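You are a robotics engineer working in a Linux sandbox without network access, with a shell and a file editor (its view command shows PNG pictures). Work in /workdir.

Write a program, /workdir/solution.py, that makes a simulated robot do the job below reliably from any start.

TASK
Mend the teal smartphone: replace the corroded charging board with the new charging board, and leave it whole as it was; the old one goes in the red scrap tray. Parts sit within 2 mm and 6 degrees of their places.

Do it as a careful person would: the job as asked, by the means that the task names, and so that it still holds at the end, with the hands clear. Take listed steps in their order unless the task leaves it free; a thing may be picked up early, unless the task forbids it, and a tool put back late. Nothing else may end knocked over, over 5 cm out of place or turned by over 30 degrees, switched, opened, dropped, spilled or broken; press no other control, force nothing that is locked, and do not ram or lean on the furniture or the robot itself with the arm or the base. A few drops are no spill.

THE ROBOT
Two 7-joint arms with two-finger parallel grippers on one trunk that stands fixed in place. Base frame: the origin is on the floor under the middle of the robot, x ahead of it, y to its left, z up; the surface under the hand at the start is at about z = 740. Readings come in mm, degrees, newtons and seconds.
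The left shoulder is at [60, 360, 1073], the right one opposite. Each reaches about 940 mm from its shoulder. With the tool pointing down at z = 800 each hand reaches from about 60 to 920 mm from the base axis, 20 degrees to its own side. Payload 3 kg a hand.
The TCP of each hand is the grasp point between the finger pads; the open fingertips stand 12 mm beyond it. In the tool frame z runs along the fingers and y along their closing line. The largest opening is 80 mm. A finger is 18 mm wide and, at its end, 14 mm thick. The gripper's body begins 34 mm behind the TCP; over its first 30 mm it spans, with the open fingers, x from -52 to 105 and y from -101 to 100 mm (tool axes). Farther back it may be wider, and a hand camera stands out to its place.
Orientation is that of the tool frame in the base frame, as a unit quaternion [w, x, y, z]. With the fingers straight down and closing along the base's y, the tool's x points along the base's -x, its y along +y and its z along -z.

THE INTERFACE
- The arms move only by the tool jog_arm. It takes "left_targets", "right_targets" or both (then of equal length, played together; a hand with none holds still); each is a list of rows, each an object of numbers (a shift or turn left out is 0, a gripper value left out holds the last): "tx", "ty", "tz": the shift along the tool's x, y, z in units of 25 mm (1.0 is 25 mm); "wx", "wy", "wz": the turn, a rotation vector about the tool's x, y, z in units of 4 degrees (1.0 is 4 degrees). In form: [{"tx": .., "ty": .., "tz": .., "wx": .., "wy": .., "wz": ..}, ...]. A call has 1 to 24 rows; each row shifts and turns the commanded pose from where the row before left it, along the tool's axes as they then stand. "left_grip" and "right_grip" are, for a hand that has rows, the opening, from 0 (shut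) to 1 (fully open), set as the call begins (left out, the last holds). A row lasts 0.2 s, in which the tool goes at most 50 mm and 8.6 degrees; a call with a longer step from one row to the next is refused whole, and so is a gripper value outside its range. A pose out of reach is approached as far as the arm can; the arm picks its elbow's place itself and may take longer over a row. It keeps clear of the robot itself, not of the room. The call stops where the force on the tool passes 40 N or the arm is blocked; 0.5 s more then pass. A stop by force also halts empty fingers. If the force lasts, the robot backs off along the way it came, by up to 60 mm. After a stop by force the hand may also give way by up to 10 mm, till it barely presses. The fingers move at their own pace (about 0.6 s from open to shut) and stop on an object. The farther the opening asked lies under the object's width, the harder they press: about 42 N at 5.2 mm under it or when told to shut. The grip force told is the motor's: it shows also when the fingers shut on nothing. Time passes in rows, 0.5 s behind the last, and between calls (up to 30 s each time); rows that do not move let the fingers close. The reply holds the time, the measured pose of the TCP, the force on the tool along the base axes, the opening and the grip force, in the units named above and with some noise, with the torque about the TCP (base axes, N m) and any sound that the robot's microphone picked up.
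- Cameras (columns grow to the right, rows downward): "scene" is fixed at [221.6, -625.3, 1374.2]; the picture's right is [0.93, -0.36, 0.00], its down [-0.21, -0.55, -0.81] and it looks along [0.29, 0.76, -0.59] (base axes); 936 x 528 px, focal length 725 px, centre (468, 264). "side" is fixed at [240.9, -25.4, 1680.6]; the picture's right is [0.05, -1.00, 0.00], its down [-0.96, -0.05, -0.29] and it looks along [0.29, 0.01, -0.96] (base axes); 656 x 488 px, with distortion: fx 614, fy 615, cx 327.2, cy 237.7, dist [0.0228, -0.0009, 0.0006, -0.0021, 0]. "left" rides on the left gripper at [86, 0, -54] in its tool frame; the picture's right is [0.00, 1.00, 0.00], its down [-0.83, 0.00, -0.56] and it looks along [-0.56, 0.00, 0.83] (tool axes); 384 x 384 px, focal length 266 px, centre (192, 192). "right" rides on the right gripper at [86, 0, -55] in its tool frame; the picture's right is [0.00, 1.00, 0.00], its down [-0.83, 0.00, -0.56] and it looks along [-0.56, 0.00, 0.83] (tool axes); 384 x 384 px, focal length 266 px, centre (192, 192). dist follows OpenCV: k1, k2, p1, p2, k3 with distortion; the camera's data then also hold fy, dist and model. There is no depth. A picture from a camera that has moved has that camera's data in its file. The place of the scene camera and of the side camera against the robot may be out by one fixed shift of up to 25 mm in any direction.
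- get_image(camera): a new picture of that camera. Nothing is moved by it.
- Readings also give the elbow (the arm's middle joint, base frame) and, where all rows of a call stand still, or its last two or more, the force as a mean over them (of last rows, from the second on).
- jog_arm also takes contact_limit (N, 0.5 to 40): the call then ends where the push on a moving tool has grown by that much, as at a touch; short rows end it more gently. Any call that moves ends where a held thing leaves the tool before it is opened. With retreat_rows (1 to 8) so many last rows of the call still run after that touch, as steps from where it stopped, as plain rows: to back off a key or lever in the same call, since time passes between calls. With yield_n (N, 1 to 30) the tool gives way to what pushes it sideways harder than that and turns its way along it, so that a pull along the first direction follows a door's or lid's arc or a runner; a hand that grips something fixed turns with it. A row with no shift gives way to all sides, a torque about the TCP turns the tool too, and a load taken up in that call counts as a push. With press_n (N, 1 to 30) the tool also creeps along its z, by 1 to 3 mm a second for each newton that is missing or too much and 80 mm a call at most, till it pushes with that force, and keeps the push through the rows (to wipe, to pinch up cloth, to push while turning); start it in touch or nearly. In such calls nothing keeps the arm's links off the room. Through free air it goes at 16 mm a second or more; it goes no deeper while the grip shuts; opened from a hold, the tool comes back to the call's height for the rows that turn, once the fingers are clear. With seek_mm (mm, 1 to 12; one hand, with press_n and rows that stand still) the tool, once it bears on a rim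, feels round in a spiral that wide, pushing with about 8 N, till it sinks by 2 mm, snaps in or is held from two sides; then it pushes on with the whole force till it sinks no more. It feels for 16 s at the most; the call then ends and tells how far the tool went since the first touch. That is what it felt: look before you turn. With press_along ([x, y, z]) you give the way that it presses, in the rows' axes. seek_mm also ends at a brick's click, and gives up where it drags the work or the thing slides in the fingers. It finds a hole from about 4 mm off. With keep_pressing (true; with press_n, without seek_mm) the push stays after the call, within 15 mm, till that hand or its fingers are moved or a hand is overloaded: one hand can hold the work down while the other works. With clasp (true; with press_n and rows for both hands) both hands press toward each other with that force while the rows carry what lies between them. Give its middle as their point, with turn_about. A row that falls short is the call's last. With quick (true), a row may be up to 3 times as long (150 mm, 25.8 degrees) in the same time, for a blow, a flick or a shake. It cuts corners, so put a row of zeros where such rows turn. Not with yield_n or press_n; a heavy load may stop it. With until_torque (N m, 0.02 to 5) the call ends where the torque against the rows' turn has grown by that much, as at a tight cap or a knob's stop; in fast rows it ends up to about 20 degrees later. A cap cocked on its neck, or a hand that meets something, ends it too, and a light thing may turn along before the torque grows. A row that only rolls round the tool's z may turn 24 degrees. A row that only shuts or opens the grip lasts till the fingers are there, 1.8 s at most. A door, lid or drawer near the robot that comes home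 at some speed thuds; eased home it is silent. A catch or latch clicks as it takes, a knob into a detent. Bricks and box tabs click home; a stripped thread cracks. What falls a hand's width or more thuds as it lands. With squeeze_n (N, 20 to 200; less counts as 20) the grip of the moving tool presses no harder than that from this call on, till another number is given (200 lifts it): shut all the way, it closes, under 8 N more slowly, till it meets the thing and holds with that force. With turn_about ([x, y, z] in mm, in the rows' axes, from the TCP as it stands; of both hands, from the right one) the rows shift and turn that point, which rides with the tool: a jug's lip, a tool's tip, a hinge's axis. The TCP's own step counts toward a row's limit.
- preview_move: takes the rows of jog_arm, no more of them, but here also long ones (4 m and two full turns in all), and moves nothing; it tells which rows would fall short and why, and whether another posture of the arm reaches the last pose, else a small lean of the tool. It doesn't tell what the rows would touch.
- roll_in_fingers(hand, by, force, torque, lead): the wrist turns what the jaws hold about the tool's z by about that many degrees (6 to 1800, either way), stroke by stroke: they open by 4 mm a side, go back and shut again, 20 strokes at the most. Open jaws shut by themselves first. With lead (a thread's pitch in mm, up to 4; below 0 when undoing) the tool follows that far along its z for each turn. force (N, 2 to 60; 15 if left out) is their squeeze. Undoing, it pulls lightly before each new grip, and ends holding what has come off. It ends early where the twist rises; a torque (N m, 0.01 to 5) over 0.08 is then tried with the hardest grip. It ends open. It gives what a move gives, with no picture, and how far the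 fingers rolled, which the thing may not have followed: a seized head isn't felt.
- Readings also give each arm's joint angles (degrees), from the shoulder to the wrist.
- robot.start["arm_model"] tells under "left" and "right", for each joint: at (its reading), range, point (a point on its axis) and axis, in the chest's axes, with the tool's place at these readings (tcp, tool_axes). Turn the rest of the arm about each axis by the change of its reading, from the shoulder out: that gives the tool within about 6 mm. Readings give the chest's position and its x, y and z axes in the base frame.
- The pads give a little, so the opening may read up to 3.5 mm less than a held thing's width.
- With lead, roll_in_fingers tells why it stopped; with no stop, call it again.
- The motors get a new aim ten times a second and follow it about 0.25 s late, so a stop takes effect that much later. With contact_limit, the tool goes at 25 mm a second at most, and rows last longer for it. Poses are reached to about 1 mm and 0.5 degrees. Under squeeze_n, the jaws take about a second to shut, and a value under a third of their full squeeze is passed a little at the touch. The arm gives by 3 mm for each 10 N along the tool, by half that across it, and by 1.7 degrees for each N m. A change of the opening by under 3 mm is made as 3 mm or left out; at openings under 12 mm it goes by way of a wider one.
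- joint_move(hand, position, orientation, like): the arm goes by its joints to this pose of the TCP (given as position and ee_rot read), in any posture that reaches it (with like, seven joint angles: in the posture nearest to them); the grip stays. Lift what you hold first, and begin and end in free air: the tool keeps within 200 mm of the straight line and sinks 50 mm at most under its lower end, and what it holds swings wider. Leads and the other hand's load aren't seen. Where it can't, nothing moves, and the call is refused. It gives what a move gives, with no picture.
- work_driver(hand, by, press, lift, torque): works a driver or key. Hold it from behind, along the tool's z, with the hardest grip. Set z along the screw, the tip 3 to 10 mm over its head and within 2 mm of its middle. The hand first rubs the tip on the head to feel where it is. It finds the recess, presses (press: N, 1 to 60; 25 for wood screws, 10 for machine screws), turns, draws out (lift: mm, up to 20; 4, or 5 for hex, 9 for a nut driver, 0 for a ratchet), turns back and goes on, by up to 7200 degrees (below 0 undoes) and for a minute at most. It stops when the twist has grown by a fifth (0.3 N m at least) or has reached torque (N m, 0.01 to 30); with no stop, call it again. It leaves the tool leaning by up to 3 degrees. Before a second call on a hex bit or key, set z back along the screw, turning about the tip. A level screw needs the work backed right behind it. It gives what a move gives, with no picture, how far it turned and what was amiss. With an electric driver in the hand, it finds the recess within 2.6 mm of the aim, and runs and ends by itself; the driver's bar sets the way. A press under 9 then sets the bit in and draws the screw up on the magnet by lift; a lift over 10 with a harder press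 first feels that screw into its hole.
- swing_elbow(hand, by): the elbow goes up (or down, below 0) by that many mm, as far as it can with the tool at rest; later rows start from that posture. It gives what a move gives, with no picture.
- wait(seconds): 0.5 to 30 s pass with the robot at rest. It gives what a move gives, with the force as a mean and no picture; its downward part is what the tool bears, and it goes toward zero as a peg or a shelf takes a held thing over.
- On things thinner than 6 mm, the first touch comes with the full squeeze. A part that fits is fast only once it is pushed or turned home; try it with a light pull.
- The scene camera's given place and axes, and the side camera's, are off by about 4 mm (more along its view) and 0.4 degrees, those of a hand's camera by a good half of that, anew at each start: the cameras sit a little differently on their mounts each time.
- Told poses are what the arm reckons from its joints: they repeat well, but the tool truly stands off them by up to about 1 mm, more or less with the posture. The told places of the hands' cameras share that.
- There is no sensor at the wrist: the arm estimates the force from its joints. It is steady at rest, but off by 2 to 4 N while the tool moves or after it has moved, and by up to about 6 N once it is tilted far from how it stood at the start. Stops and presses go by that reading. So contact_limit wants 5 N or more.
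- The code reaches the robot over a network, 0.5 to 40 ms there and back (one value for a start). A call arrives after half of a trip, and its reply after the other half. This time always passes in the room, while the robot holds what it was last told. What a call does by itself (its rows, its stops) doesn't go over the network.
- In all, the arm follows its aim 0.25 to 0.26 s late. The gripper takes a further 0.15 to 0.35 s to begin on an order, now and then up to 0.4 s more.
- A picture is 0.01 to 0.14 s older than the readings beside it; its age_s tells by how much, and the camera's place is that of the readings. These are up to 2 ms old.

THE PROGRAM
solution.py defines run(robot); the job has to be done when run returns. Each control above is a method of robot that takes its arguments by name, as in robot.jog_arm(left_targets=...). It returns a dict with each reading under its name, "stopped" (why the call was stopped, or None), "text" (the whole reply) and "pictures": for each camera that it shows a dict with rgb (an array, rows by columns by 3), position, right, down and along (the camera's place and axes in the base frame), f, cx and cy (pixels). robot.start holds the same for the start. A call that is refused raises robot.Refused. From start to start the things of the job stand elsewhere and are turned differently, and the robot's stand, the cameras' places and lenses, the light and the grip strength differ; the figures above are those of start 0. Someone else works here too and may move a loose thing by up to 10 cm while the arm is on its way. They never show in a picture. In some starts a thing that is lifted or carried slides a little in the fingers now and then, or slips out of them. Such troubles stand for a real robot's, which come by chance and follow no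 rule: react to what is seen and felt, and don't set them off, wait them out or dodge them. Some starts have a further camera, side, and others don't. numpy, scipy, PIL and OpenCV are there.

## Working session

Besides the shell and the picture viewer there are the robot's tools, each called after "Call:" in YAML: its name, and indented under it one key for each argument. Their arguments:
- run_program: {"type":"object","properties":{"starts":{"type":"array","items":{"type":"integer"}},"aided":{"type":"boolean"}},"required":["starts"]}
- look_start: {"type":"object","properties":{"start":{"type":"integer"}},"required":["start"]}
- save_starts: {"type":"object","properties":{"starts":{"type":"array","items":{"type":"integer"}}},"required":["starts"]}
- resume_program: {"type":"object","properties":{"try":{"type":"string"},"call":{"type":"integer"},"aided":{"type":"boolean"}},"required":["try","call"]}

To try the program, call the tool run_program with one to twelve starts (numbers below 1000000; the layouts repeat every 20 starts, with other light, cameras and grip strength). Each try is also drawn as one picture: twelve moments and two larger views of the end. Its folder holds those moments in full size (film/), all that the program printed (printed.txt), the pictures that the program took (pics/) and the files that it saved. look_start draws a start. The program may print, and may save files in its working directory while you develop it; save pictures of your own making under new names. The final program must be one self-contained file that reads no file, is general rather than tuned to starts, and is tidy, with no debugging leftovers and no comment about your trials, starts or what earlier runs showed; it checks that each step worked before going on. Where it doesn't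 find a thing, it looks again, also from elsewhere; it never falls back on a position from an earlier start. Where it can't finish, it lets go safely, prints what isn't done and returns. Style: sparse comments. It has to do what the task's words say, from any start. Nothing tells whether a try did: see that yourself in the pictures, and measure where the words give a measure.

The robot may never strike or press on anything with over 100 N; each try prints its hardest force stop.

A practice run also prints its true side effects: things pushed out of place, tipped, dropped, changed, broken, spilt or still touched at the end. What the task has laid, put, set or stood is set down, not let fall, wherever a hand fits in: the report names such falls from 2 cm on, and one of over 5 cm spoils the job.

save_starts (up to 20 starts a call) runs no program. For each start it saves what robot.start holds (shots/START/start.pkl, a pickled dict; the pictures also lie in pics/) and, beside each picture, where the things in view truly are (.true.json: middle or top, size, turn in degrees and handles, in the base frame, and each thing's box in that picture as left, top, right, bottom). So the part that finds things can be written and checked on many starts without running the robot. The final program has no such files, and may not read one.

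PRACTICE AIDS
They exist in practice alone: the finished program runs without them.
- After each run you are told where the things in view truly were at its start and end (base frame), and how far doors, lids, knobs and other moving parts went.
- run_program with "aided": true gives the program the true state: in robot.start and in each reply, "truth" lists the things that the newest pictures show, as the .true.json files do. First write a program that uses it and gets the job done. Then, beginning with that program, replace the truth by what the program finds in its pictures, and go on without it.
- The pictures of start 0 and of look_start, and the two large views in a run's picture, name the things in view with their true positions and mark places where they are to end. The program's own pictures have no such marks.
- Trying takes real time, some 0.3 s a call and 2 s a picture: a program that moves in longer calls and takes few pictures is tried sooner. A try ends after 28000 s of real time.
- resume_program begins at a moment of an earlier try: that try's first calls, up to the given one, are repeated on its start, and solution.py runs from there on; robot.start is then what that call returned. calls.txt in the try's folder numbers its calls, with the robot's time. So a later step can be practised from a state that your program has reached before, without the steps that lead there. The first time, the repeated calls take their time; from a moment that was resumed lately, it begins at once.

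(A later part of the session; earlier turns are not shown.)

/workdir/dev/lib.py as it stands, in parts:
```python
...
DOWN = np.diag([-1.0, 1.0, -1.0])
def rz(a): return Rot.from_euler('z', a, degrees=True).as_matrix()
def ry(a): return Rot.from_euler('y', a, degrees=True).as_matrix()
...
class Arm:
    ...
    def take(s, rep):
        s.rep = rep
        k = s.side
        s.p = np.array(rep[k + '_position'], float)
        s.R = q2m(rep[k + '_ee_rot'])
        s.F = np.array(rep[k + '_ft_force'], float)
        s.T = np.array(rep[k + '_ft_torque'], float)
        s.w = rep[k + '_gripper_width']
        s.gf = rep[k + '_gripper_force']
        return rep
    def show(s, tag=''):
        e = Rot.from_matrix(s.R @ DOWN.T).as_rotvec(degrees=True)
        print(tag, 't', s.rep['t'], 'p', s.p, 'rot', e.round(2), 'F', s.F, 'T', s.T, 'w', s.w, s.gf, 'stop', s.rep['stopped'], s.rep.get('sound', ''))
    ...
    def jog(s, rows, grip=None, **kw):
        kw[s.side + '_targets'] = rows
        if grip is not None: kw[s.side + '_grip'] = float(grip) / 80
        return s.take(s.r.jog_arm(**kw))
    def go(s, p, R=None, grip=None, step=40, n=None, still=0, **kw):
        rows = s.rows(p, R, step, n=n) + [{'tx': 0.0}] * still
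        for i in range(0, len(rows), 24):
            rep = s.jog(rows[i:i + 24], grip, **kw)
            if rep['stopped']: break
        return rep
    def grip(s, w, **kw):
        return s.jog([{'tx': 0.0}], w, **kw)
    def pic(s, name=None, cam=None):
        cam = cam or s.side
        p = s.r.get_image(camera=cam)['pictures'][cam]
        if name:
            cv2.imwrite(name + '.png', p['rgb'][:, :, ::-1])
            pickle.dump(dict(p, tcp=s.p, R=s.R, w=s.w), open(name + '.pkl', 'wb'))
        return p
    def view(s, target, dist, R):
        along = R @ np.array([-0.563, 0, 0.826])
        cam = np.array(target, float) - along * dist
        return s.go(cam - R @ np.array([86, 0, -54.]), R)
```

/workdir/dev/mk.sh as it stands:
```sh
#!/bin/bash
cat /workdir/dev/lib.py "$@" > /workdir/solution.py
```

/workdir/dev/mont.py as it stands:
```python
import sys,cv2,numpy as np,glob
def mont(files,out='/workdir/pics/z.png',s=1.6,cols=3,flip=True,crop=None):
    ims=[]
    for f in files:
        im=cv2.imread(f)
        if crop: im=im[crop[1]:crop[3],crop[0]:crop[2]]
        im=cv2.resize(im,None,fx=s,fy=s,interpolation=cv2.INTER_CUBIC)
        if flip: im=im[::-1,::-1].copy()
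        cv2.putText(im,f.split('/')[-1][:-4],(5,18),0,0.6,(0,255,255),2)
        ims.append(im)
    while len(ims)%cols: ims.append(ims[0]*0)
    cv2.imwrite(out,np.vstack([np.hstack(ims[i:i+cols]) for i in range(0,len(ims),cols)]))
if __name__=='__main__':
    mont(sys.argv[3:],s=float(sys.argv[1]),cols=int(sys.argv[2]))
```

```bash
cd /workdir; head -12 runs/004_start0/printed.txt; python3 dev/mont.py 1.6 3 runs/004_start0/?_*.png
cat > dev/vis.py <<'EOF'
import numpy as np,cv2,pickle
def load(f): return pickle.load(open(f if f.endswith('.pkl') else f+'.pkl','rb'))
def proj(c,P):
    d=np.asarray(P,float)-c['position']
    z=d@c['along']
    return np.stack([c['cx']+c['f']*(d@c['right'])/z,c['cy']+c['f']*(d@c['down'])/z],-1)
def ortho(c,cx,cy,z,hx,hy,res=0.125,grid=10):
    xs=cx+hx-np.arange(int(2*hx/res)+1)*res; ys=cy+hy-np.arange(int(2*hy/res)+1)*res
    X,Y=np.meshgrid(xs,ys,indexing='ij')
    uv=(proj(c,np.stack([X,Y,X*0+z],-1))-0.5).astype(np.float32)
    im=cv2.remap(np.ascontiguousarray(c['rgb'][:,:,::-1]),uv[...,0],uv[...,1],cv2.INTER_CUBIC)
    if grid:
        for x in np.arange(-(hx//grid)*grid,hx+.1,grid):
            r=int(round((hx-x)/res)); cv2.line(im,(0,r),(12,r),(0,255,255),1); cv2.putText(im,f'{x:g}',(14,r+4),0,0.4,(0,255,255),1)
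        for y in np.arange(-(hy//grid)*grid,hy+.1,grid):
            r=int(round((hy-y)/res)); cv2.line(im,(r,0),(r,12),(0,255,255),1); cv2.putText(im,f'{y:g}',(r-8,24),0,0.4,(0,255,255),1)
            for x in np.arange(-(hx//grid)*grid,hx+.1,grid):
                cv2.circle(im,(r,int(round((hx-x)/res))),1,(0,255,255),-1)
    return im
def save(ims,out='/workdir/pics/z.png',cols=None):
    cols=cols or len(ims)
    h=max(i.shape[0] for i in ims); w=max(i.shape[1] for i in ims)
    ims=[cv2.copyMakeBorder(i,0,h-i.shape[0]+3,0,w-i.shape[1]+3,cv2.BORDER_CONSTANT) for i in ims]
    while len(ims)%cols: ims.append(ims[0]*0)
    cv2.imwrite(out,np.vstack([np.hstack(ims[i:i+cols]) for i in range(0,len(ims),cols)]))
def wall(c,o,u,hu,z0,z1,res=0.125):
    o=np.array([*o,0.]);u=np.array([*u,0.])
    us=np.arange(-hu,hu+1e-6,res); zs=np.arange(z1,z0-1e-6,-res)
    P=o+us[None,:,None]*u+zs[:,None,None]*np.array([0,0,1.])
    uv=(proj(c,P)-0.5).astype(np.float32)
    im=cv2.remap(np.ascontiguousarray(c['rgb'][:,:,::-1]),uv[...,0],uv[...,1],cv2.INTER_CUBIC)
    for z in range(int(z0),int(z1)+1,2):
        r=int(round((z1-z)/res)); cv2.line(im,(0,r),(12,r),(0,255,255),1); cv2.putText(im,f'{z}',(14,r+4),0,0.35,(0,255,255),1)
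    for y in np.arange(-(hu//10)*10,hu+.1,10):
        r=int(round((hu+y)/res)); cv2.line(im,(r,0),(r,12),(0,255,255),1); cv2.putText(im,f'{y:g}',(r-8,24),0,0.4,(0,255,255),1)
    return im
EOF
cd dev; python3 -c "
from vis import *
c=load('../runs/003_start0/g_side'); d=load('../runs/003_start0/d_ph')
save([wall(c,(530,70),(-1,0),90,740,782),wall(d,(468,40),(0,-1),60,740,782)],'/workdir/pics/z2.png',1)"
```

```text
 t 3.8 p [530.5 170.  799.6] rot [0. 0. 0.] F [1.  0.7 0.1] T [ 0.07  0.07 -0.04] w 20.0 0.0 stop None 
 t 5.1 p [529.7 170.1 764.5] rot [ 0.   -0.11  0.  ] F [0.  0.6 1.8] T [-0.02  0.03  0.02] w 20.0 0.1 stop None 
z760.0 t 6.4 p [529.8 170.2 759.9] rot [0. 0. 0.] F [0.  0.  1.9] T [0.04 0.06 0.15] w 20.0 0.1 stop None 
z759.0 t 7.8 p [529.9 170.  759.1] rot [0. 0. 0.] F [-1.1 -0.9  1.3] T [ 0.29 -0.1   0.03] w 20.0 0.0 stop None 
z758.0 t 9.1 p [529.8 170.  758.3] rot [0. 0. 0.] F [-0.8  0.2  2.6] T [ 0.16 -0.05  0.07] w 20.0 0.1 stop None 
z757.0 t 10.4 p [530.8 169.4 758.1] rot [0. 0. 0.] F [-1.9  1.1  5.6] T [ 0.03 -0.08  0.09] w 20.0 0.4 stop None 
z756.0 t 11.7 p [530.7 169.5 757.9] rot [ 0.   -0.11  0.  ] F [-2.2 -1.  10. ] T [ 0.05 -0.04  0.12] w 20.0 0.1 stop None 
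z755.0 t 13.0 p [530.7 169.5 757.9] rot [ 0.   -0.23  0.  ] F [-1.1 -1.3 13.7] T [ 0.06 -0.03  0.13] w 19.9 0.0 stop None 
 t 18.6 p [529.2  39.5 774.3] rot [-0.11 -0.34 -0.46] F [0.  0.8 2.4] T [ 0.07 -0.01  0.11] w 80.0 0.1 stop None 
grip t 20.3 p [529.2  40.3 774.1] rot [ 0.11 -0.11 -0.23] F [-2.2  4.8  3.3] T [-0.39  0.21  0.04] w 59.8 41.9 stop None 
up0 t 21.4 p [529.2  40.3 774.1] rot [ 0.   -0.11 -0.23] F [-3.2  1.7  2. ] T [ 0.56 -0.1  -0.05] w 59.8 41.6 stop None 
[]
```

View /workdir/pics/z.png

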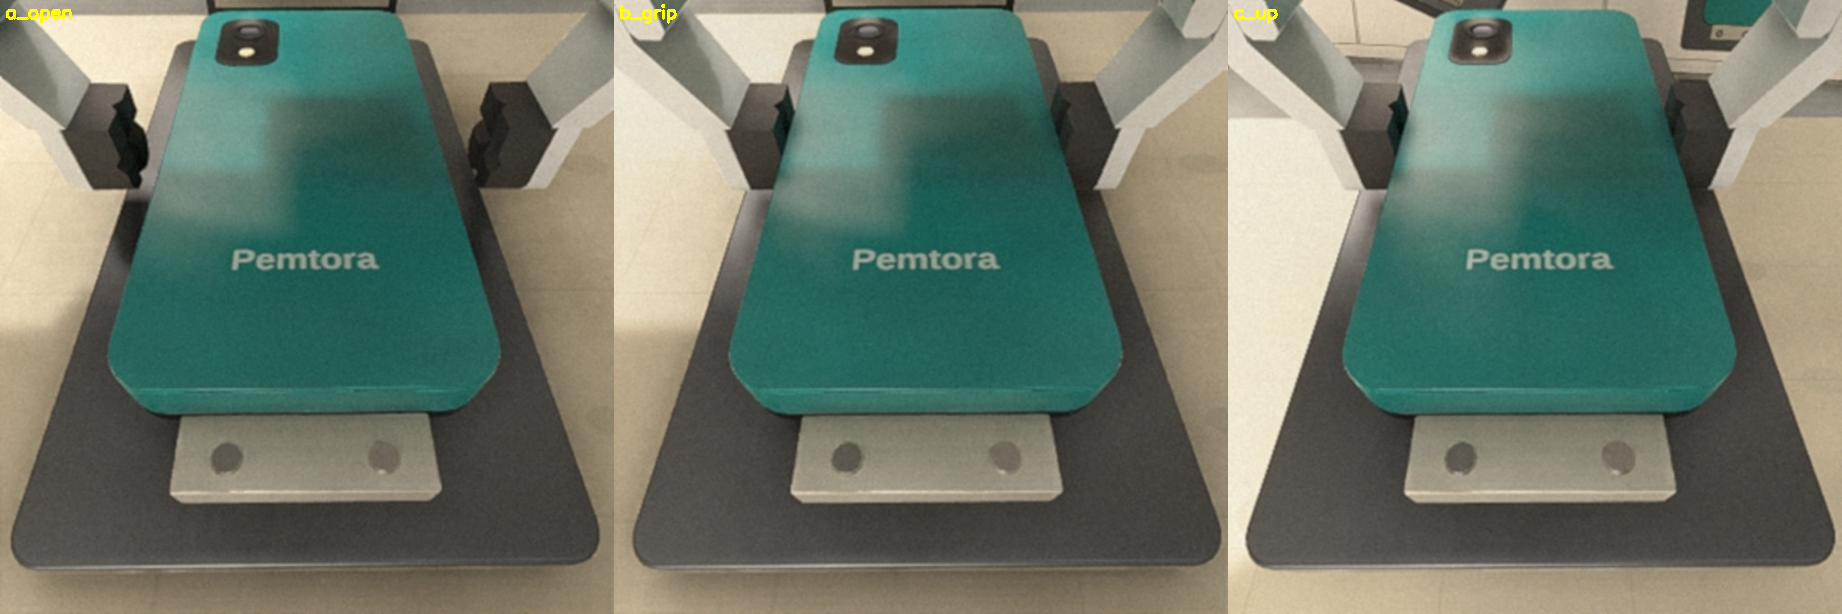

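View /workdir/pics/z2.png

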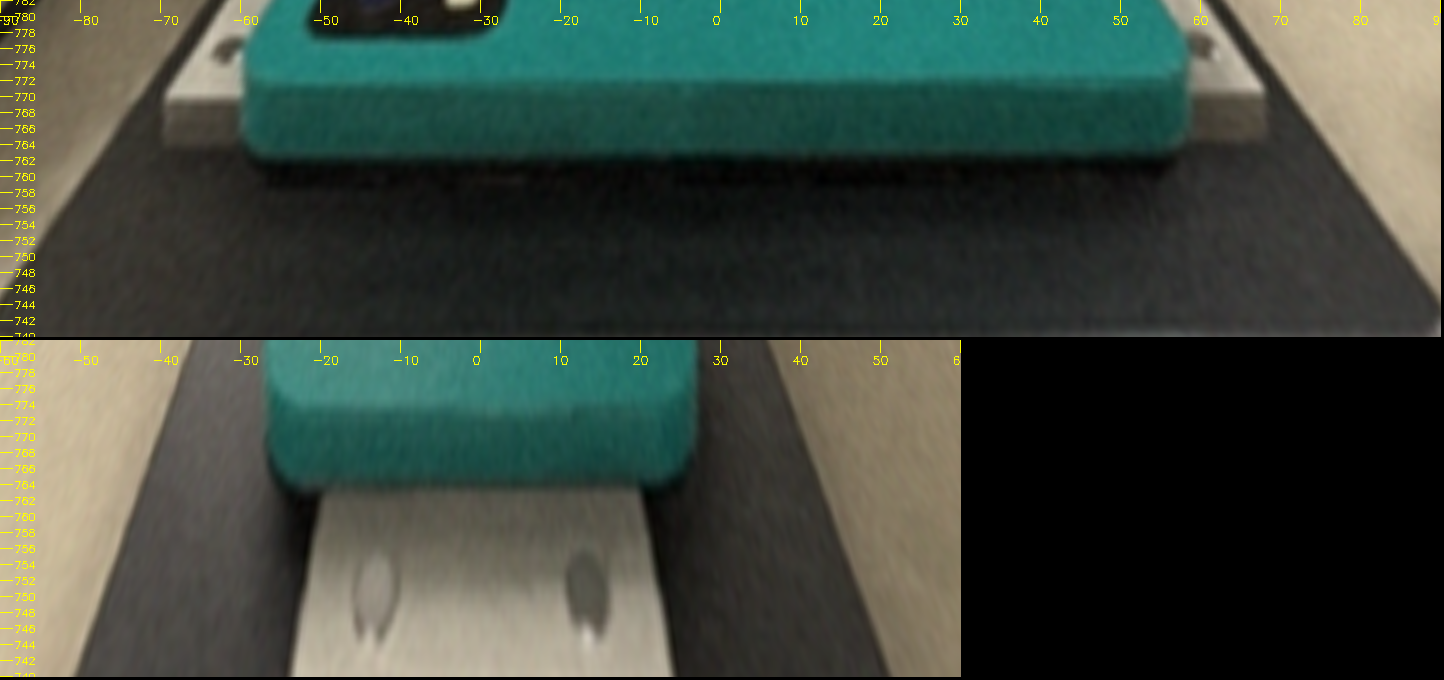

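```bash
cd /workdir; cat >> dev/lib.py <<'EOF'

def truth(rep, *names):
    for o in rep.get('truth', []):
        if not names or any(n in o['name'] for n in names): print('   ', {k: v for k, v in o.items() if k != 'box'})
def extra(rep):
    x = [l for l in rep['text'].split('\n') if not l.startswith(('left', 'right', 'chest', 't:', 'truth'))]
    if x: print('    >>', x)
Z = {'tx': 0.0}
TOP = ry(34.3) @ DOWN
EOF
cat > dev/e4.py <<'EOF'

def run(robot):
    L = Arm(robot, 'left'); Rr = Arm(robot, 'right')
    Rr.go([450, -400, 1060])
    L.take(Rr.rep)
    L.go([530, 40, 810], DOWN); L.show()
    for i in range(3): L.jog([Z]); L.show('still')
    for i in range(5): L.jog([{'ty': .3 / 25}]); L.show('y.3')
    for i in range(5): L.jog([{'tx': .3 / 25}]); L.show('x.3')
    for i in range(4): L.go([530, 40, 810], DOWN); L.show('fix')
    L.go([530, 40, 777.5], DOWN, step=10, still=3); L.show()
    L.grip(0); L.show('grip')
    for i in range(8):
        L.jog([{'tz': -1 / 25}, Z, Z]); L.show(f'up{i}'); extra(L.rep)
    L.go([530, 40, 820], DOWN, step=10); L.show(); L.pic('c_up')
    truth(robot.get_image(camera='side'), 'hous', 'clamp', 'batt', 'speak', 'corr')
EOF
dev/mk.sh dev/e4.py
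```

```text
(no output)
```

Call:
run_program:
  starts: [0]
  aided: true

```text
start 0: the program ran to its end; ended at 31 s after 32 calls; force stops 0; side effects: mend housing is still touched; picture: runs/005_start0/film.png
truly, at the start (base frame, mm): new charging board middle [480.0, -95.0, 755.0], turned -90.0 degrees; teal housing middle [530.0, 40.0, 768.0], turned -90.0 degrees; mend scrap top [555.0, -205.0, 750.0], turned -90.0 degrees; red scrap tray middle [555.0, -205.0, 756.0], turned -90.0 degrees; clamped smartphone middle [530.0, 40.0, 758.0], turned -90.0 degrees; cream job board middle [500.0, 40.0, 759.0], turned -90.0 degrees; smartphone leaflet middle [813.0, 42.0, 873.0], turned -96.0 degrees
truly, at the end (base frame, mm): new charging board middle [480.0, -95.0, 755.0], turned -90.0 degrees; black battery pack middle [521.0, 40.0, 769.0], turned -90.0 degrees; black speaker unit middle [485.0, 40.0, 768.0], turned -90.0 degrees; teal housing middle [530.0, 40.0, 811.0], turned -90.0 degrees; mend scrap top [555.0, -205.0, 750.0], turned -90.0 degrees; clamped smartphone middle [530.0, 40.0, 758.0], turned -90.0 degrees; cream job board middle [500.0, 40.0, 759.0], turned -90.0 degrees; red scrap tray middle [555.0, -205.0, 756.0], turned -90.0 degrees; smartphone leaflet middle [813.0, 42.0, 873.0], turned -96.0 degrees
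0.07 -0.09  0.01] w 80.0 0.2 stop None 
x.3 t 12.4 p [529.   41.1 810.1] rot [0.   0.   0.11] F [-0.4 -0.1  1. ] T [ 0.08 -0.07 -0.01] w 80.0 0.1 stop None 
x.3 t 13.1 p [528.   41.5 810. ] rot [0.   0.   0.11] F [ 0.1 -1.   1.8] T [ 0.17 -0.06  0.01] w 80.0 0.0 stop None 
fix t 13.8 p [530.1  39.6 810.1] rot [0.   0.   0.11] F [-0.5  1.   1.2] T [-0.03 -0.05  0.08] w 80.0 0.1 stop None 
fix t 14.5 p [530.1  39.6 810.2] rot [0.   0.   0.11] F [-0.5  1.1  1.3] T [ 0.   -0.05  0.1 ] w 80.0 0.1 stop None 
fix t 15.2 p [530.5  40.6 810.3] rot [ 0.    0.   -0.46] F [-1.7  0.7  1.3] T [-0.08 -0.25 -0.03] w 80.0 0.0 stop None 
fix t 15.9 p [529.4  39.7 809.3] rot [0.   0.   0.11] F [1.5 1.3 1.3] T [-0.1   0.09 -0.01] w 80.0 0.0 stop None 
 t 17.9 p [529.8  40.1 777.8] rot [0.   0.   0.11] F [-0.1  1.   0.9] T [-0.05 -0.01  0.07] w 80.0 0.1 stop None 
grip t 19.5 p [529.8  40.4 777.8] rot [0.   0.   0.11] F [0.1 1.4 1. ] T [-0.04 -0.01  0.04] w 59.1 42.1 stop None 
up0 t 21.4 p [530.1  40.2 780.4] rot [ 0.   -0.11  0.11] F [ 0.1 -0.6  0.5] T [ 0.09 -0.01  0.03] w 59.1 41.6 stop None 
    >> ['heard: pop']
up1 t 23.2 p [530.5  40.3 779.4] rot [0.   0.   0.11] F [-1.4  1.3  0.6] T [ 0.01 -0.04 -0.02] w 59.1 41.7 stop None 
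up2 t 24.3 p [530.5  40.3 781.2] rot [0.   0.   0.11] F [ 0.3 -1.1 -0.3] T [ 0.22 -0.02  0.04] w 59.1 41.7 stop None 
up3 t 25.4 p [530.5  40.4 781.8] rot [0.   0.   0.11] F [ 0.2 -1.8 -0.6] T [ 0.36 -0.03  0.01] w 59.1 41.6 stop None 
up4 t 26.6 p [530.5  40.4 782.8] rot [0.   0.   0.11] F [ 0.6 -1.  -0.7] T [ 0.19 -0.01  0.01] w 59.1 41.6 stop None 
up5 t 27.7 p [530.2  40.3 783.7] rot [0.   0.   0.11] F [-0.3 -0.7 -0.4] T [ 0.23 -0.11  0.03] w 59.1 41.5 stop None 
up6 t 28.8 p [530.4  40.6 784.7] rot [0.   0.   0.11] F [-0.4 -0.1 -0.8] T [ 0.21 -0.11  0.06] w 59.1 41.5 stop None 
up7 t 29.9 p [530.2  40.3 785.6] rot [0.   0.   0.11] F [-0.5  0.4 -0.3] T [ 0.05 -0.1  -0.03] w 59.1 41.6 stop None 
 t 31.2 p [530.1  39.5 820.4] rot [0.   0.   0.11] F [-1.  -0.1 -0.6] T [ 0.04 -0.07  0.03] w 59.1 41.7 stop None 
    {'name': 'black speaker unit', 'centre': [485.0, 40.0, 768.0], 'size': [50.0, 29.0, 6.0], 'yaw': -90.0, 'tilt': 0, 'foot_top_z': [765.0, 771.0]}
    {'name': 'teal housing', 'centre': [530.0, 40.0, 811.0], 'size': [60.0, 124.0, 9.0], 'yaw': -90.0, 'tilt': 0, 'foot_top_z': [806.0, 816.0]}
    {'name': 'clamped smartphone', 'centre': [530.0, 40.0, 758.0], 'size': [92.0, 166.0, 24.0], 'yaw': -90.0, 'tilt': 0, 'foot_top_z': [746.0, 770.0]}
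```

```bash
cd /workdir; head -22 runs/005_start0/printed.txt
```

```text
 t 3.9 p [529.5  39.8 809.9] rot [0.11 0.11 0.  ] F [-0.1  1.2  1.6] T [-0.09 -0.03 -0.08] w 80.0 0.0 stop None 
still t 4.6 p [529.6  39.8 810.1] rot [0. 0. 0.] F [0.  0.8 1.8] T [-0.05  0.02 -0.1 ] w 80.0 0.1 stop None 
still t 5.3 p [529.6  39.8 810.1] rot [0. 0. 0.] F [0.1 0.8 1.7] T [-0.05  0.03 -0.08] w 80.0 0.1 stop None 
still t 6.0 p [529.6  39.8 810.1] rot [0. 0. 0.] F [0.  0.8 1.7] T [-0.05  0.04 -0.09] w 80.0 0.0 stop None 
y.3 t 6.7 p [529.6  39.8 810.1] rot [0. 0. 0.] F [0.  0.9 1.8] T [-0.05  0.01 -0.07] w 80.0 0.1 stop None 
y.3 t 7.4 p [529.6  39.8 810.1] rot [0.   0.   0.11] F [0.  0.9 1.8] T [-0.05  0.01 -0.09] w 80.0 0.0 stop None 
y.3 t 8.1 p [529.9  40.9 809.9] rot [0.   0.   0.11] F [0.2 0.3 0.5] T [-0.03 -0.02 -0.05] w 80.0 0.1 stop None 
y.3 t 8.8 p [529.9  40.8 809.9] rot [0.   0.   0.11] F [0.1 0.3 0.4] T [-0.03 -0.01 -0.05] w 80.0 0.1 stop None 
y.3 t 9.6 p [529.9  40.9 809.9] rot [0.   0.   0.11] F [0.2 0.2 0.5] T [-0.03 -0.01 -0.05] w 80.0 0.1 stop None 
x.3 t 10.3 p [529.9  40.8 809.9] rot [0.   0.   0.11] F [0.1 0.2 0.6] T [-0.04 -0.03 -0.05] w 80.0 0.0 stop None 
x.3 t 11.0 p [529.1  41.1 810.2] rot [0. 0. 0.] F [-0.5  0.   1. ] T [ 0.04 -0.1   0.  ] w 80.0 0.0 stop None 
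x.3 t 11.7 p [529.1  41.1 810.1] rot [0.   0.   0.11] F [-0.6  0.   1. ] T [ 0.07 -0.09  0.01] w 80.0 0.2 stop None 
x.3 t 12.4 p [529.   41.1 810.1] rot [0.   0.   0.11] F [-0.4 -0.1  1. ] T [ 0.08 -0.07 -0.01] w 80.0 0.1 stop None 
x.3 t 13.1 p [528.   41.5 810. ] rot [0.   0.   0.11] F [ 0.1 -1.   1.8] T [ 0.17 -0.06  0.01] w 80.0 0.0 stop None 
fix t 13.8 p [530.1  39.6 810.1] rot [0.   0.   0.11] F [-0.5  1.   1.2] T [-0.03 -0.05  0.08] w 80.0 0.1 stop None 
fix t 14.5 p [530.1  39.6 810.2] rot [0.   0.   0.11] F [-0.5  1.1  1.3] T [ 0.   -0.05  0.1 ] w 80.0 0.1 stop None 
fix t 15.2 p [530.5  40.6 810.3] rot [ 0.    0.   -0.46] F [-1.7  0.7  1.3] T [-0.08 -0.25 -0.03] w 80.0 0.0 stop None 
fix t 15.9 p [529.4  39.7 809.3] rot [0.   0.   0.11] F [1.5 1.3 1.3] T [-0.1   0.09 -0.01] w 80.0 0.0 stop None 
 t 17.9 p [529.8  40.1 777.8] rot [0.   0.   0.11] F [-0.1  1.   0.9] T [-0.05 -0.01  0.07] w 80.0 0.1 stop None 
grip t 19.5 p [529.8  40.4 777.8] rot [0.   0.   0.11] F [0.1 1.4 1. ] T [-0.04 -0.01  0.04] w 59.1 42.1 stop None 
up0 t 21.4 p [530.1  40.2 780.4] rot [ 0.   -0.11  0.11] F [ 0.1 -0.6  0.5] T [ 0.09 -0.01  0.03] w 59.1 41.6 stop None 
    >> ['heard: pop']
```

```bash
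cd /workdir; cat > dev/e5.py <<'EOF'

def run(robot):
    L = Arm(robot, 'left'); Rr = Arm(robot, 'right')
    def v(name, c, d, R, up=40):
        L.go(L.p + [0, 0, up]) if up else None
        L.view(c, d, R); L.show(name); L.pic(name); truth(L.r.get_image(camera='left'), 'batt', 'speak', 'corr') if name[0] == 'a' else 0
    L.go([550, 170, 820], DOWN)
    L.go([550, 170, 764], DOWN, step=20)
    L.go([550, 170, 755], DOWN, contact_limit=5, n=6); L.show('down'); extra(L.rep)
    L.grip(80); L.show()
    L.go([550, 170, 830], DOWN)
    v('a_top', [525, 40, 770], 150, TOP, 0)
    v('b_top', [490, 40, 770], 130, TOP, 0)
    v('c_down', [500, 40, 770], 125, DOWN, 0)
    v('d_side', [510, 60, 765], 135, rz(-90) @ ry(-10) @ DOWN)
    v('e_side', [490, 40, 765], 130, rz(-90) @ ry(10) @ DOWN)
    L.go([500, 40, 830], DOWN)
EOF
dev/mk.sh dev/e5.py; tail -3 runs/005_start0/calls.txt
```

```text
30 31.2 s jog_arm
31 31.2 s get_image
32 31.2 s get_image
```

Call:
resume_program:
  try: "005_start0"
  call: 30
  aided: true

```text
start 0: the program ran to its end; ended at 50 s after 19 calls; force stops 0; side effects: none; picture: runs/006_start0/film.png
truly, at the start (base frame, mm): new charging board middle [480.0, -95.0, 755.0], turned -90.0 degrees; teal housing middle [530.0, 40.0, 768.0], turned -90.0 degrees; mend scrap top [555.0, -205.0, 750.0], turned -90.0 degrees; red scrap tray middle [555.0, -205.0, 756.0], turned -90.0 degrees; clamped smartphone middle [530.0, 40.0, 758.0], turned -90.0 degrees; cream job board middle [500.0, 40.0, 759.0], turned -90.0 degrees; smartphone leaflet middle [813.0, 42.0, 873.0], turned -96.0 degrees
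truly, at the end (base frame, mm): new charging board middle [480.0, -95.0, 755.0], turned -90.0 degrees; black battery pack middle [521.0, 40.0, 769.0], turned -90.0 degrees; black speaker unit middle [485.0, 40.0, 768.0], turned -90.0 degrees; teal housing middle [550.0, 170.0, 751.0], turned -90.0 degrees; mend scrap top [555.0, -205.0, 750.0], turned -90.0 degrees; clamped smartphone middle [530.0, 40.0, 758.0], turned -90.0 degrees; cream job board middle [500.0, 40.0, 759.0], turned -90.0 degrees; red scrap tray middle [555.0, -205.0, 756.0], turned -90.0 degrees; smartphone leaflet middle [813.0, 42.0, 873.0], turned -96.0 degrees
down t 35.1 p [550.4 170.5 760.7] rot [ 0.    0.11 -0.34] F [-0.1 -0.9  2.3] T [ 0.17 -0.05  0.09] w 59.0 41.7 stop stopped in row 5 (left hand): the force on the tool changed by as much as was asked; the commanded pose now lies on the row's line, as far along as the tool got 
    >> ["stopped in row 5 (left hand): the force on the tool changed by as much as was asked; the commanded pose now lies on the row's line, as far along as the tool got"]
 t 36.2 p [550.4 170.5 760.7] rot [0.   0.11 0.11] F [-0.7 -1.   1.8] T [ 0.19 -0.08  0.11] w 80.0 0.0 stop None 
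a_top t 38.8 p [565.   39.5 826.9] rot [ 0.58 34.44  0.  ] F [2.1 0.  2.3] T [ 0.16 -0.1   0.02] w 80.0 0.1 stop None 
    {'name': 'black battery pack', 'centre': [521.0, 40.0, 769.0], 'size': [46.0, 59.0, 5.0], 'yaw': -90.0, 'tilt': 0, 'foot_top_z': [766.0, 771.0]}
    {'name': 'black speaker unit', 'centre': [485.0, 40.0, 768.0], 'size': [50.0, 29.0, 6.0], 'yaw': -90.0, 'tilt': 0, 'foot_top_z': [765.0, 771.0]}
b_top t 39.5 p [531.8  40.5 806.6] rot [-0.12 33.97 -0.12] F [3.4 0.6 2.2] T [ 0.14 -0.01 -0.01] w 80.0 0.1 stop None 
c_down t 41.0 p [515.4  39.7 818.7] rot [-0.34  0.46  0.11] F [ 0.8  0.3 -0.3] T [ 0.1   0.01 -0.02] w 80.0 0.1 stop None 
d_side t 44.8 p [509.6  59.3 823.5] rot [ -7.65  -7.65 -89.84] F [-0.6 -0.9  0.5] T [ 0.23 -0.08  0.03] w 80.0 0.1 stop None 
e_side t 46.7 p [490.2  18.  815.3] rot [  7.64   7.64 -89.68] F [-1.3  0.8 -0.3] T [-0.06 -0.18 -0.04] w 80.0 0.1 stop None
```

```bash
cd /workdir; python3 dev/mont.py 1.7 3 runs/006_start0/?_*.png; cd dev;  python3 -c "
from vis import *
c=load('../runs/006_start0/a_top'); d=load('../runs/006_start0/b_top')
save([ortho(c,530,40,771,70,40),ortho(d,530,40,771,70,40)],'/workdir/pics/z2.png')"
```

```text
(no output)
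```

View /workdir/pics/z.png

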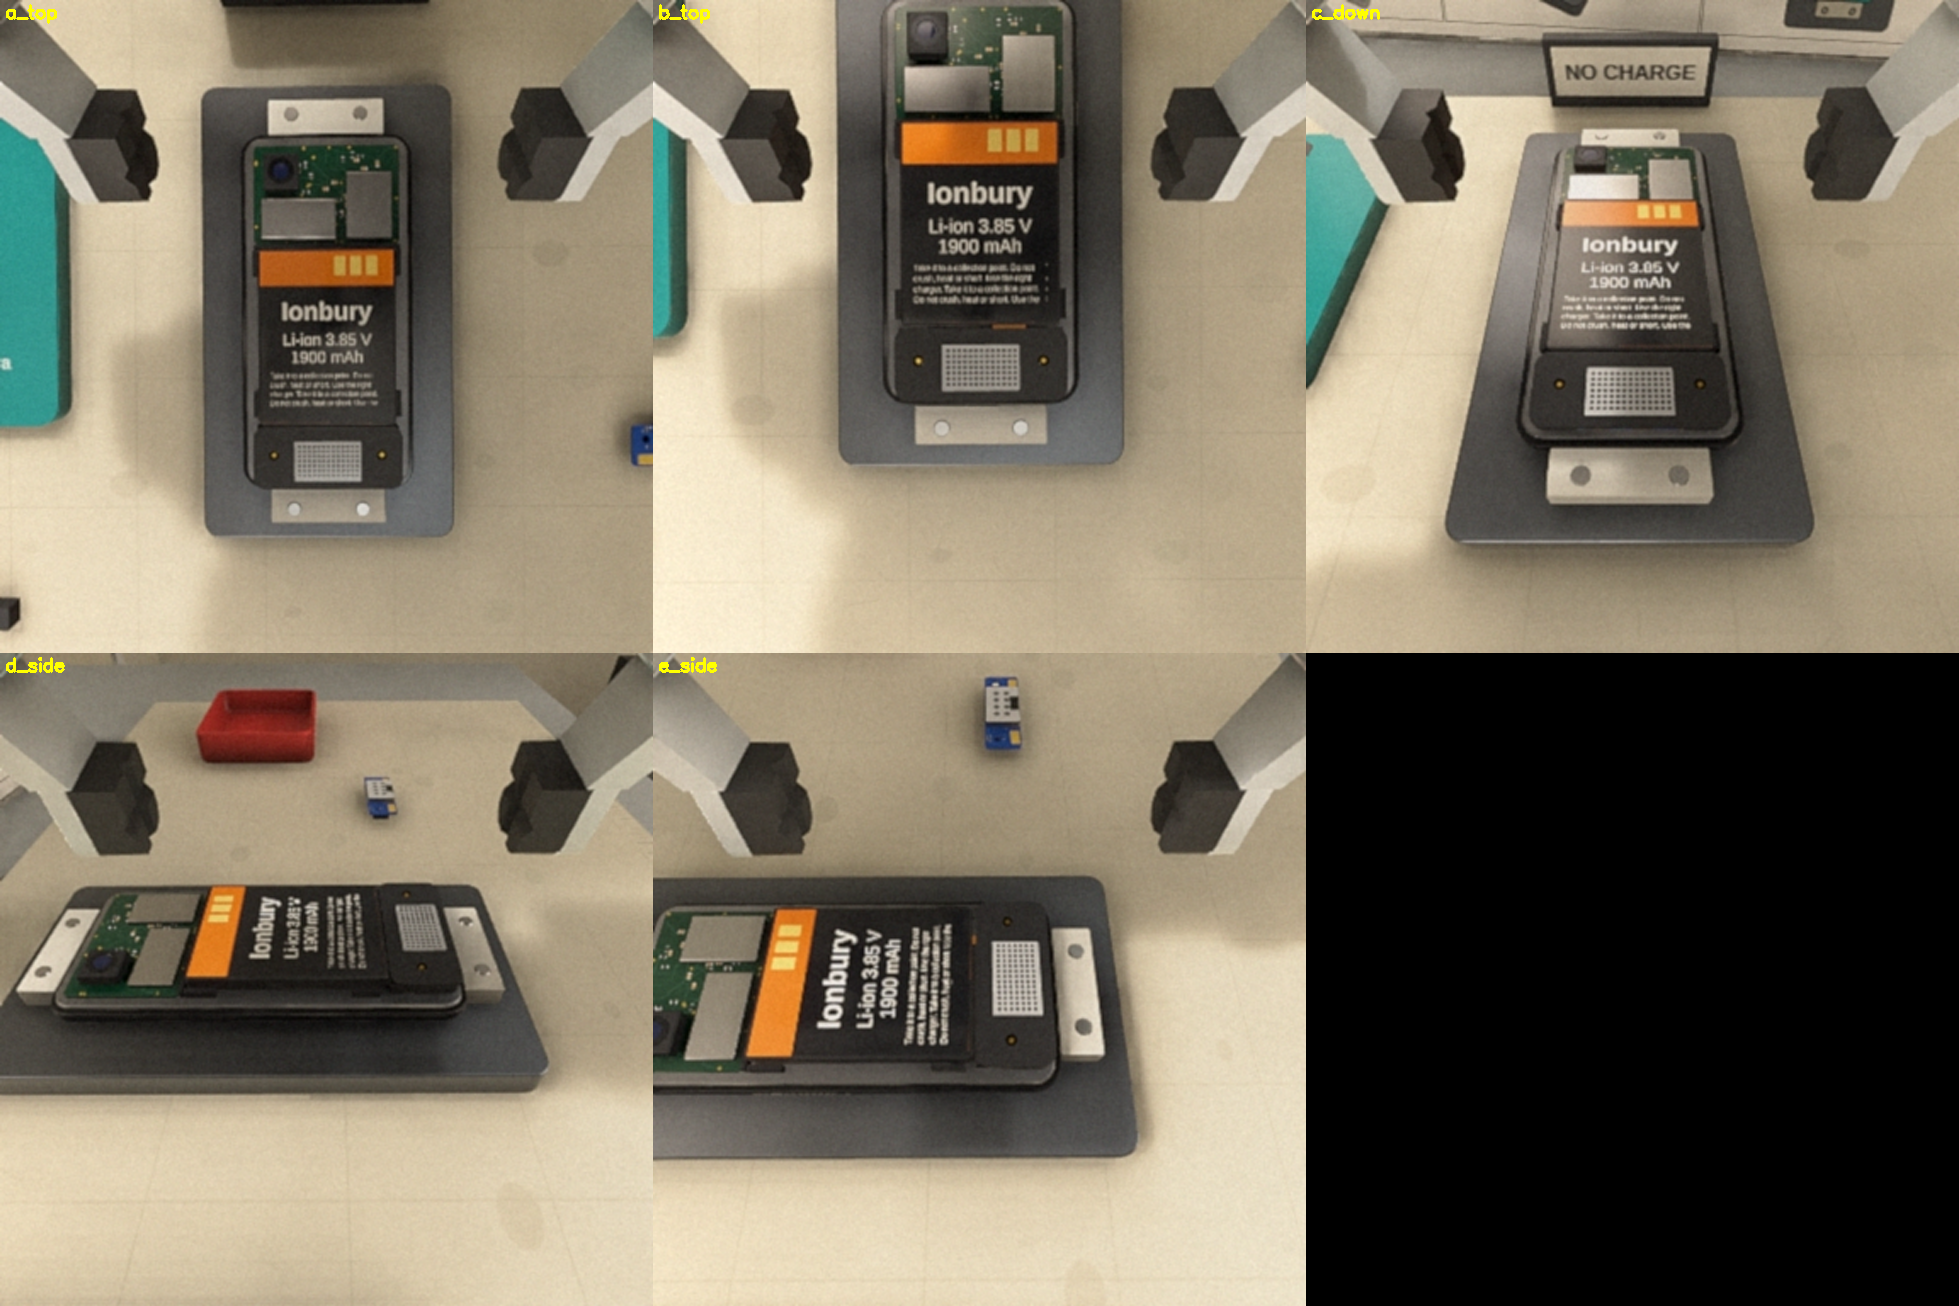

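View /workdir/pics/z2.png

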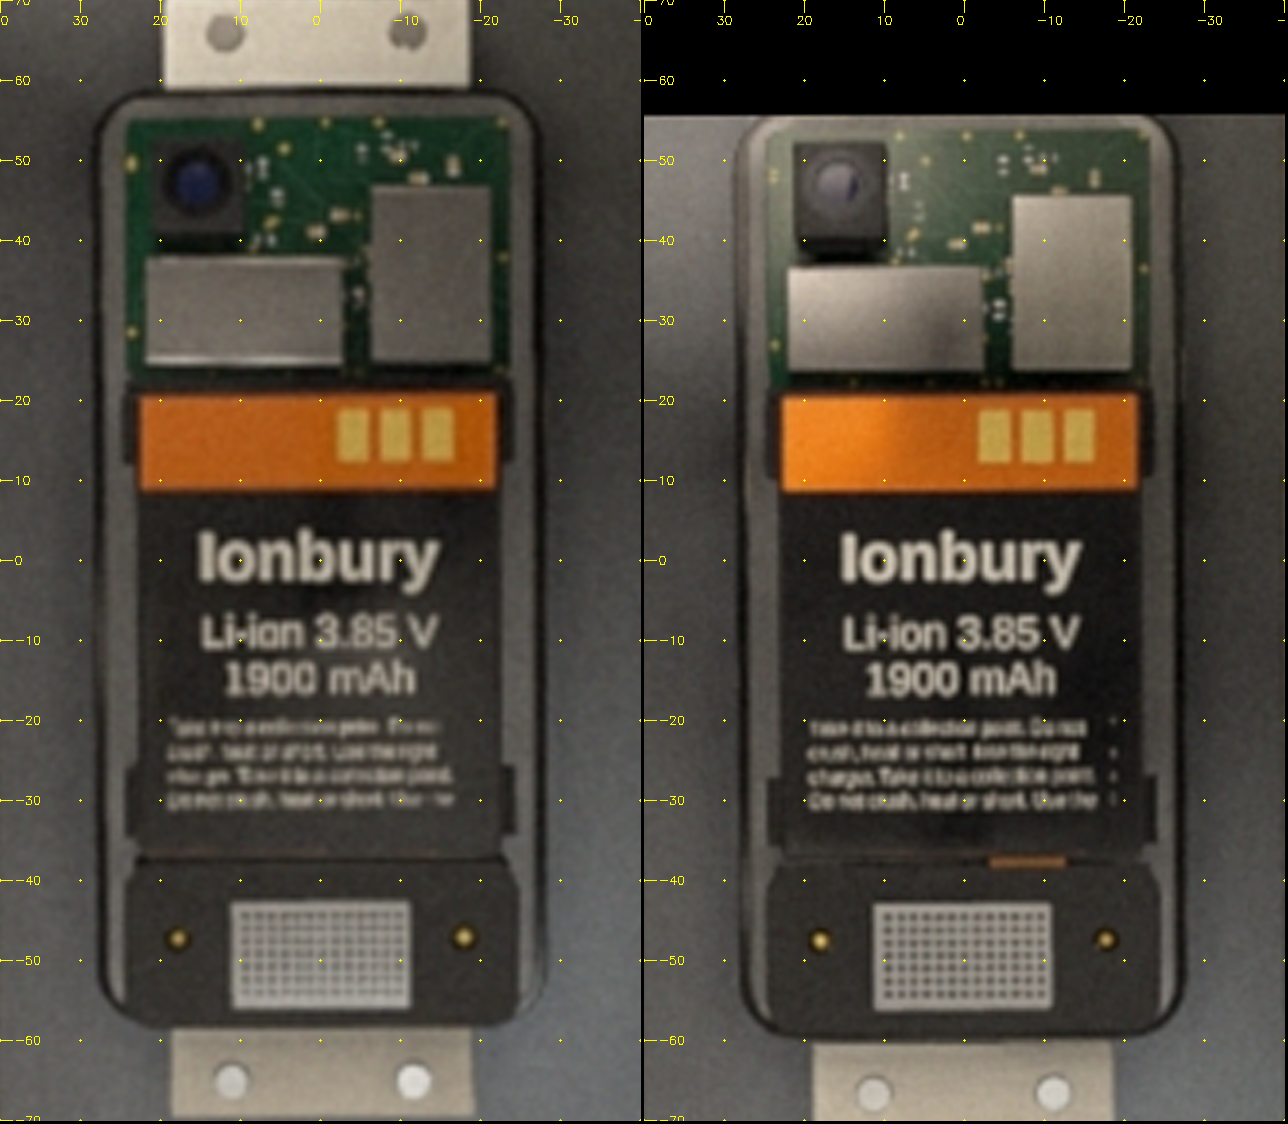

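```bash
cd /workdir/dev;  python3 -c "
from vis import *
c=load('../runs/003_start0/e_rests'); d=load('../runs/003_start0/f_rests')
save([ortho(c,480,240,753,100,80,0.25),ortho(d,480,240,753,100,80,0.25),ortho(load('../runs/003_start0/b_new'),480,-95,755,20,30,0.1,5),ortho(load('../runs/003_start0/i_side'),480,-95,755,20,30,0.1,5)],'/workdir/pics/z2.png',2)"
```

```text
(no output)
```

View /workdir/pics/z2.png

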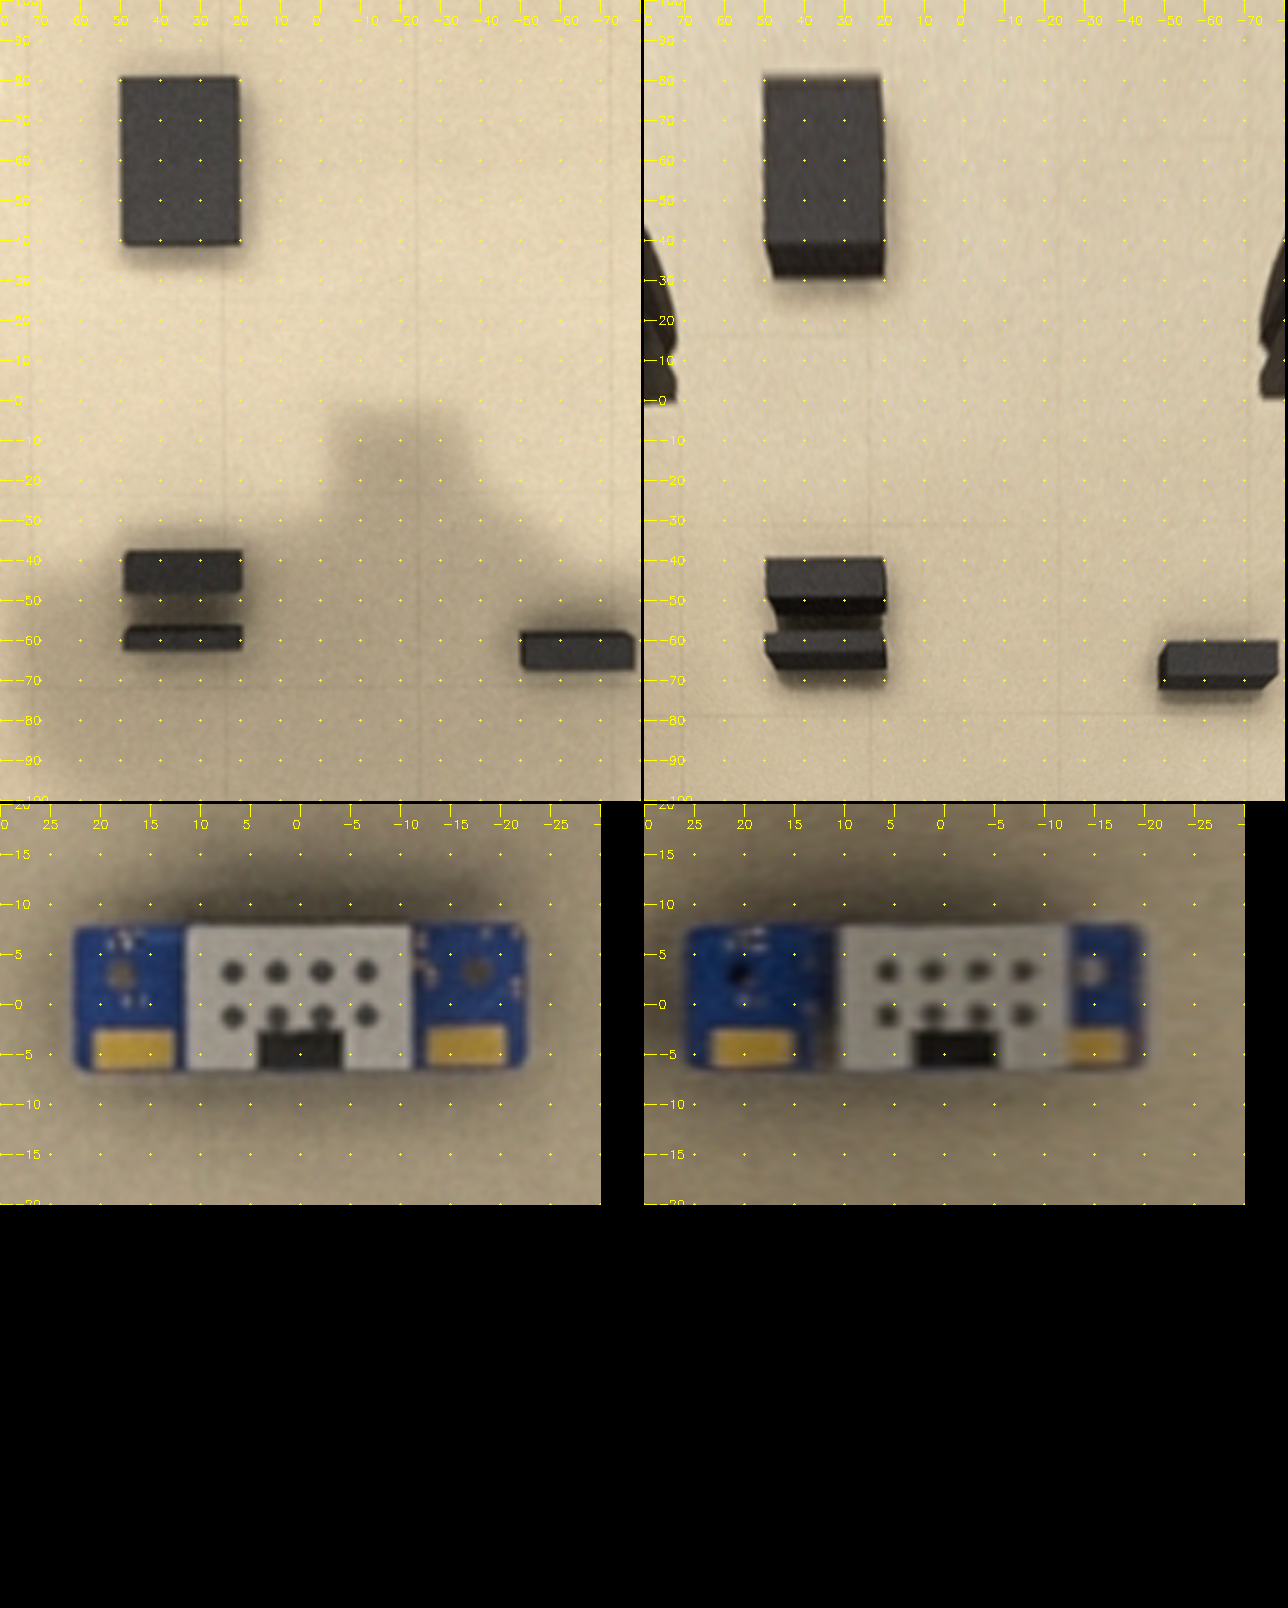

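```bash
cd /workdir; cat > dev/e6.py <<'EOF'

def run(robot):
    L = Arm(robot, 'left')
    def v(name, c, d, R, up=40):
        L.go(L.p + [0, 0, up]) if up else None
        L.view(c, d, R); L.pic(name); truth(L.r.get_image(camera='left'), 'batt', 'speak', 'corr') if name[2] == 't' else 0
    def take(x, y, z, w, name):
        L.go([x, y, 800], DOWN, grip=w)
        L.go([x, y, z], DOWN, step=10, still=2); L.show('at')
        L.grip(0); L.show('grip'); L.pic(name + '_grip')
        for i in range(4):
            L.jog([{'tz': -1 / 25}, Z, Z]); L.show(f'up{i}'); extra(L.rep)
        L.go([x, y, 810], DOWN, step=10); L.show(); extra(L.rep); L.pic(name + '_up')
    def put(x, y, z, w, name):
        L.go([x, y, 810], DOWN)
        L.go([x, y, z + 4], DOWN, step=20)
        L.go([x, y, z - 4], DOWN, contact_limit=5, n=6); L.show('down'); L.pic(name + '_put')
        L.grip(w)
        L.go([x, y, 810], DOWN)
    take(521, 40, 778.7, 56, 'a')
    put(540, 275, 765.7, 56, 'a')
    v('b_top', [505, 40, 770], 135, TOP, 0)
    L.go([481, 40, 820], DOWN)
    take(481, 40, 778.7, 60, 'c')
    put(426, 275, 765.7, 60, 'c')
    v('d_top', [490, 40, 770], 130, TOP, 0)
    v('e_side', [490, 50, 765], 130, rz(-90) @ ry(-10) @ DOWN)
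    v('f_top', [450, 275, 760], 140, TOP)
    L.go([500, 40, 830], DOWN)
EOF
dev/mk.sh dev/e6.py; tail -3 runs/006_start0/calls.txt
```

```text
47 46.7 s jog_arm
48 46.7 s get_image
49 49.8 s jog_arm
```

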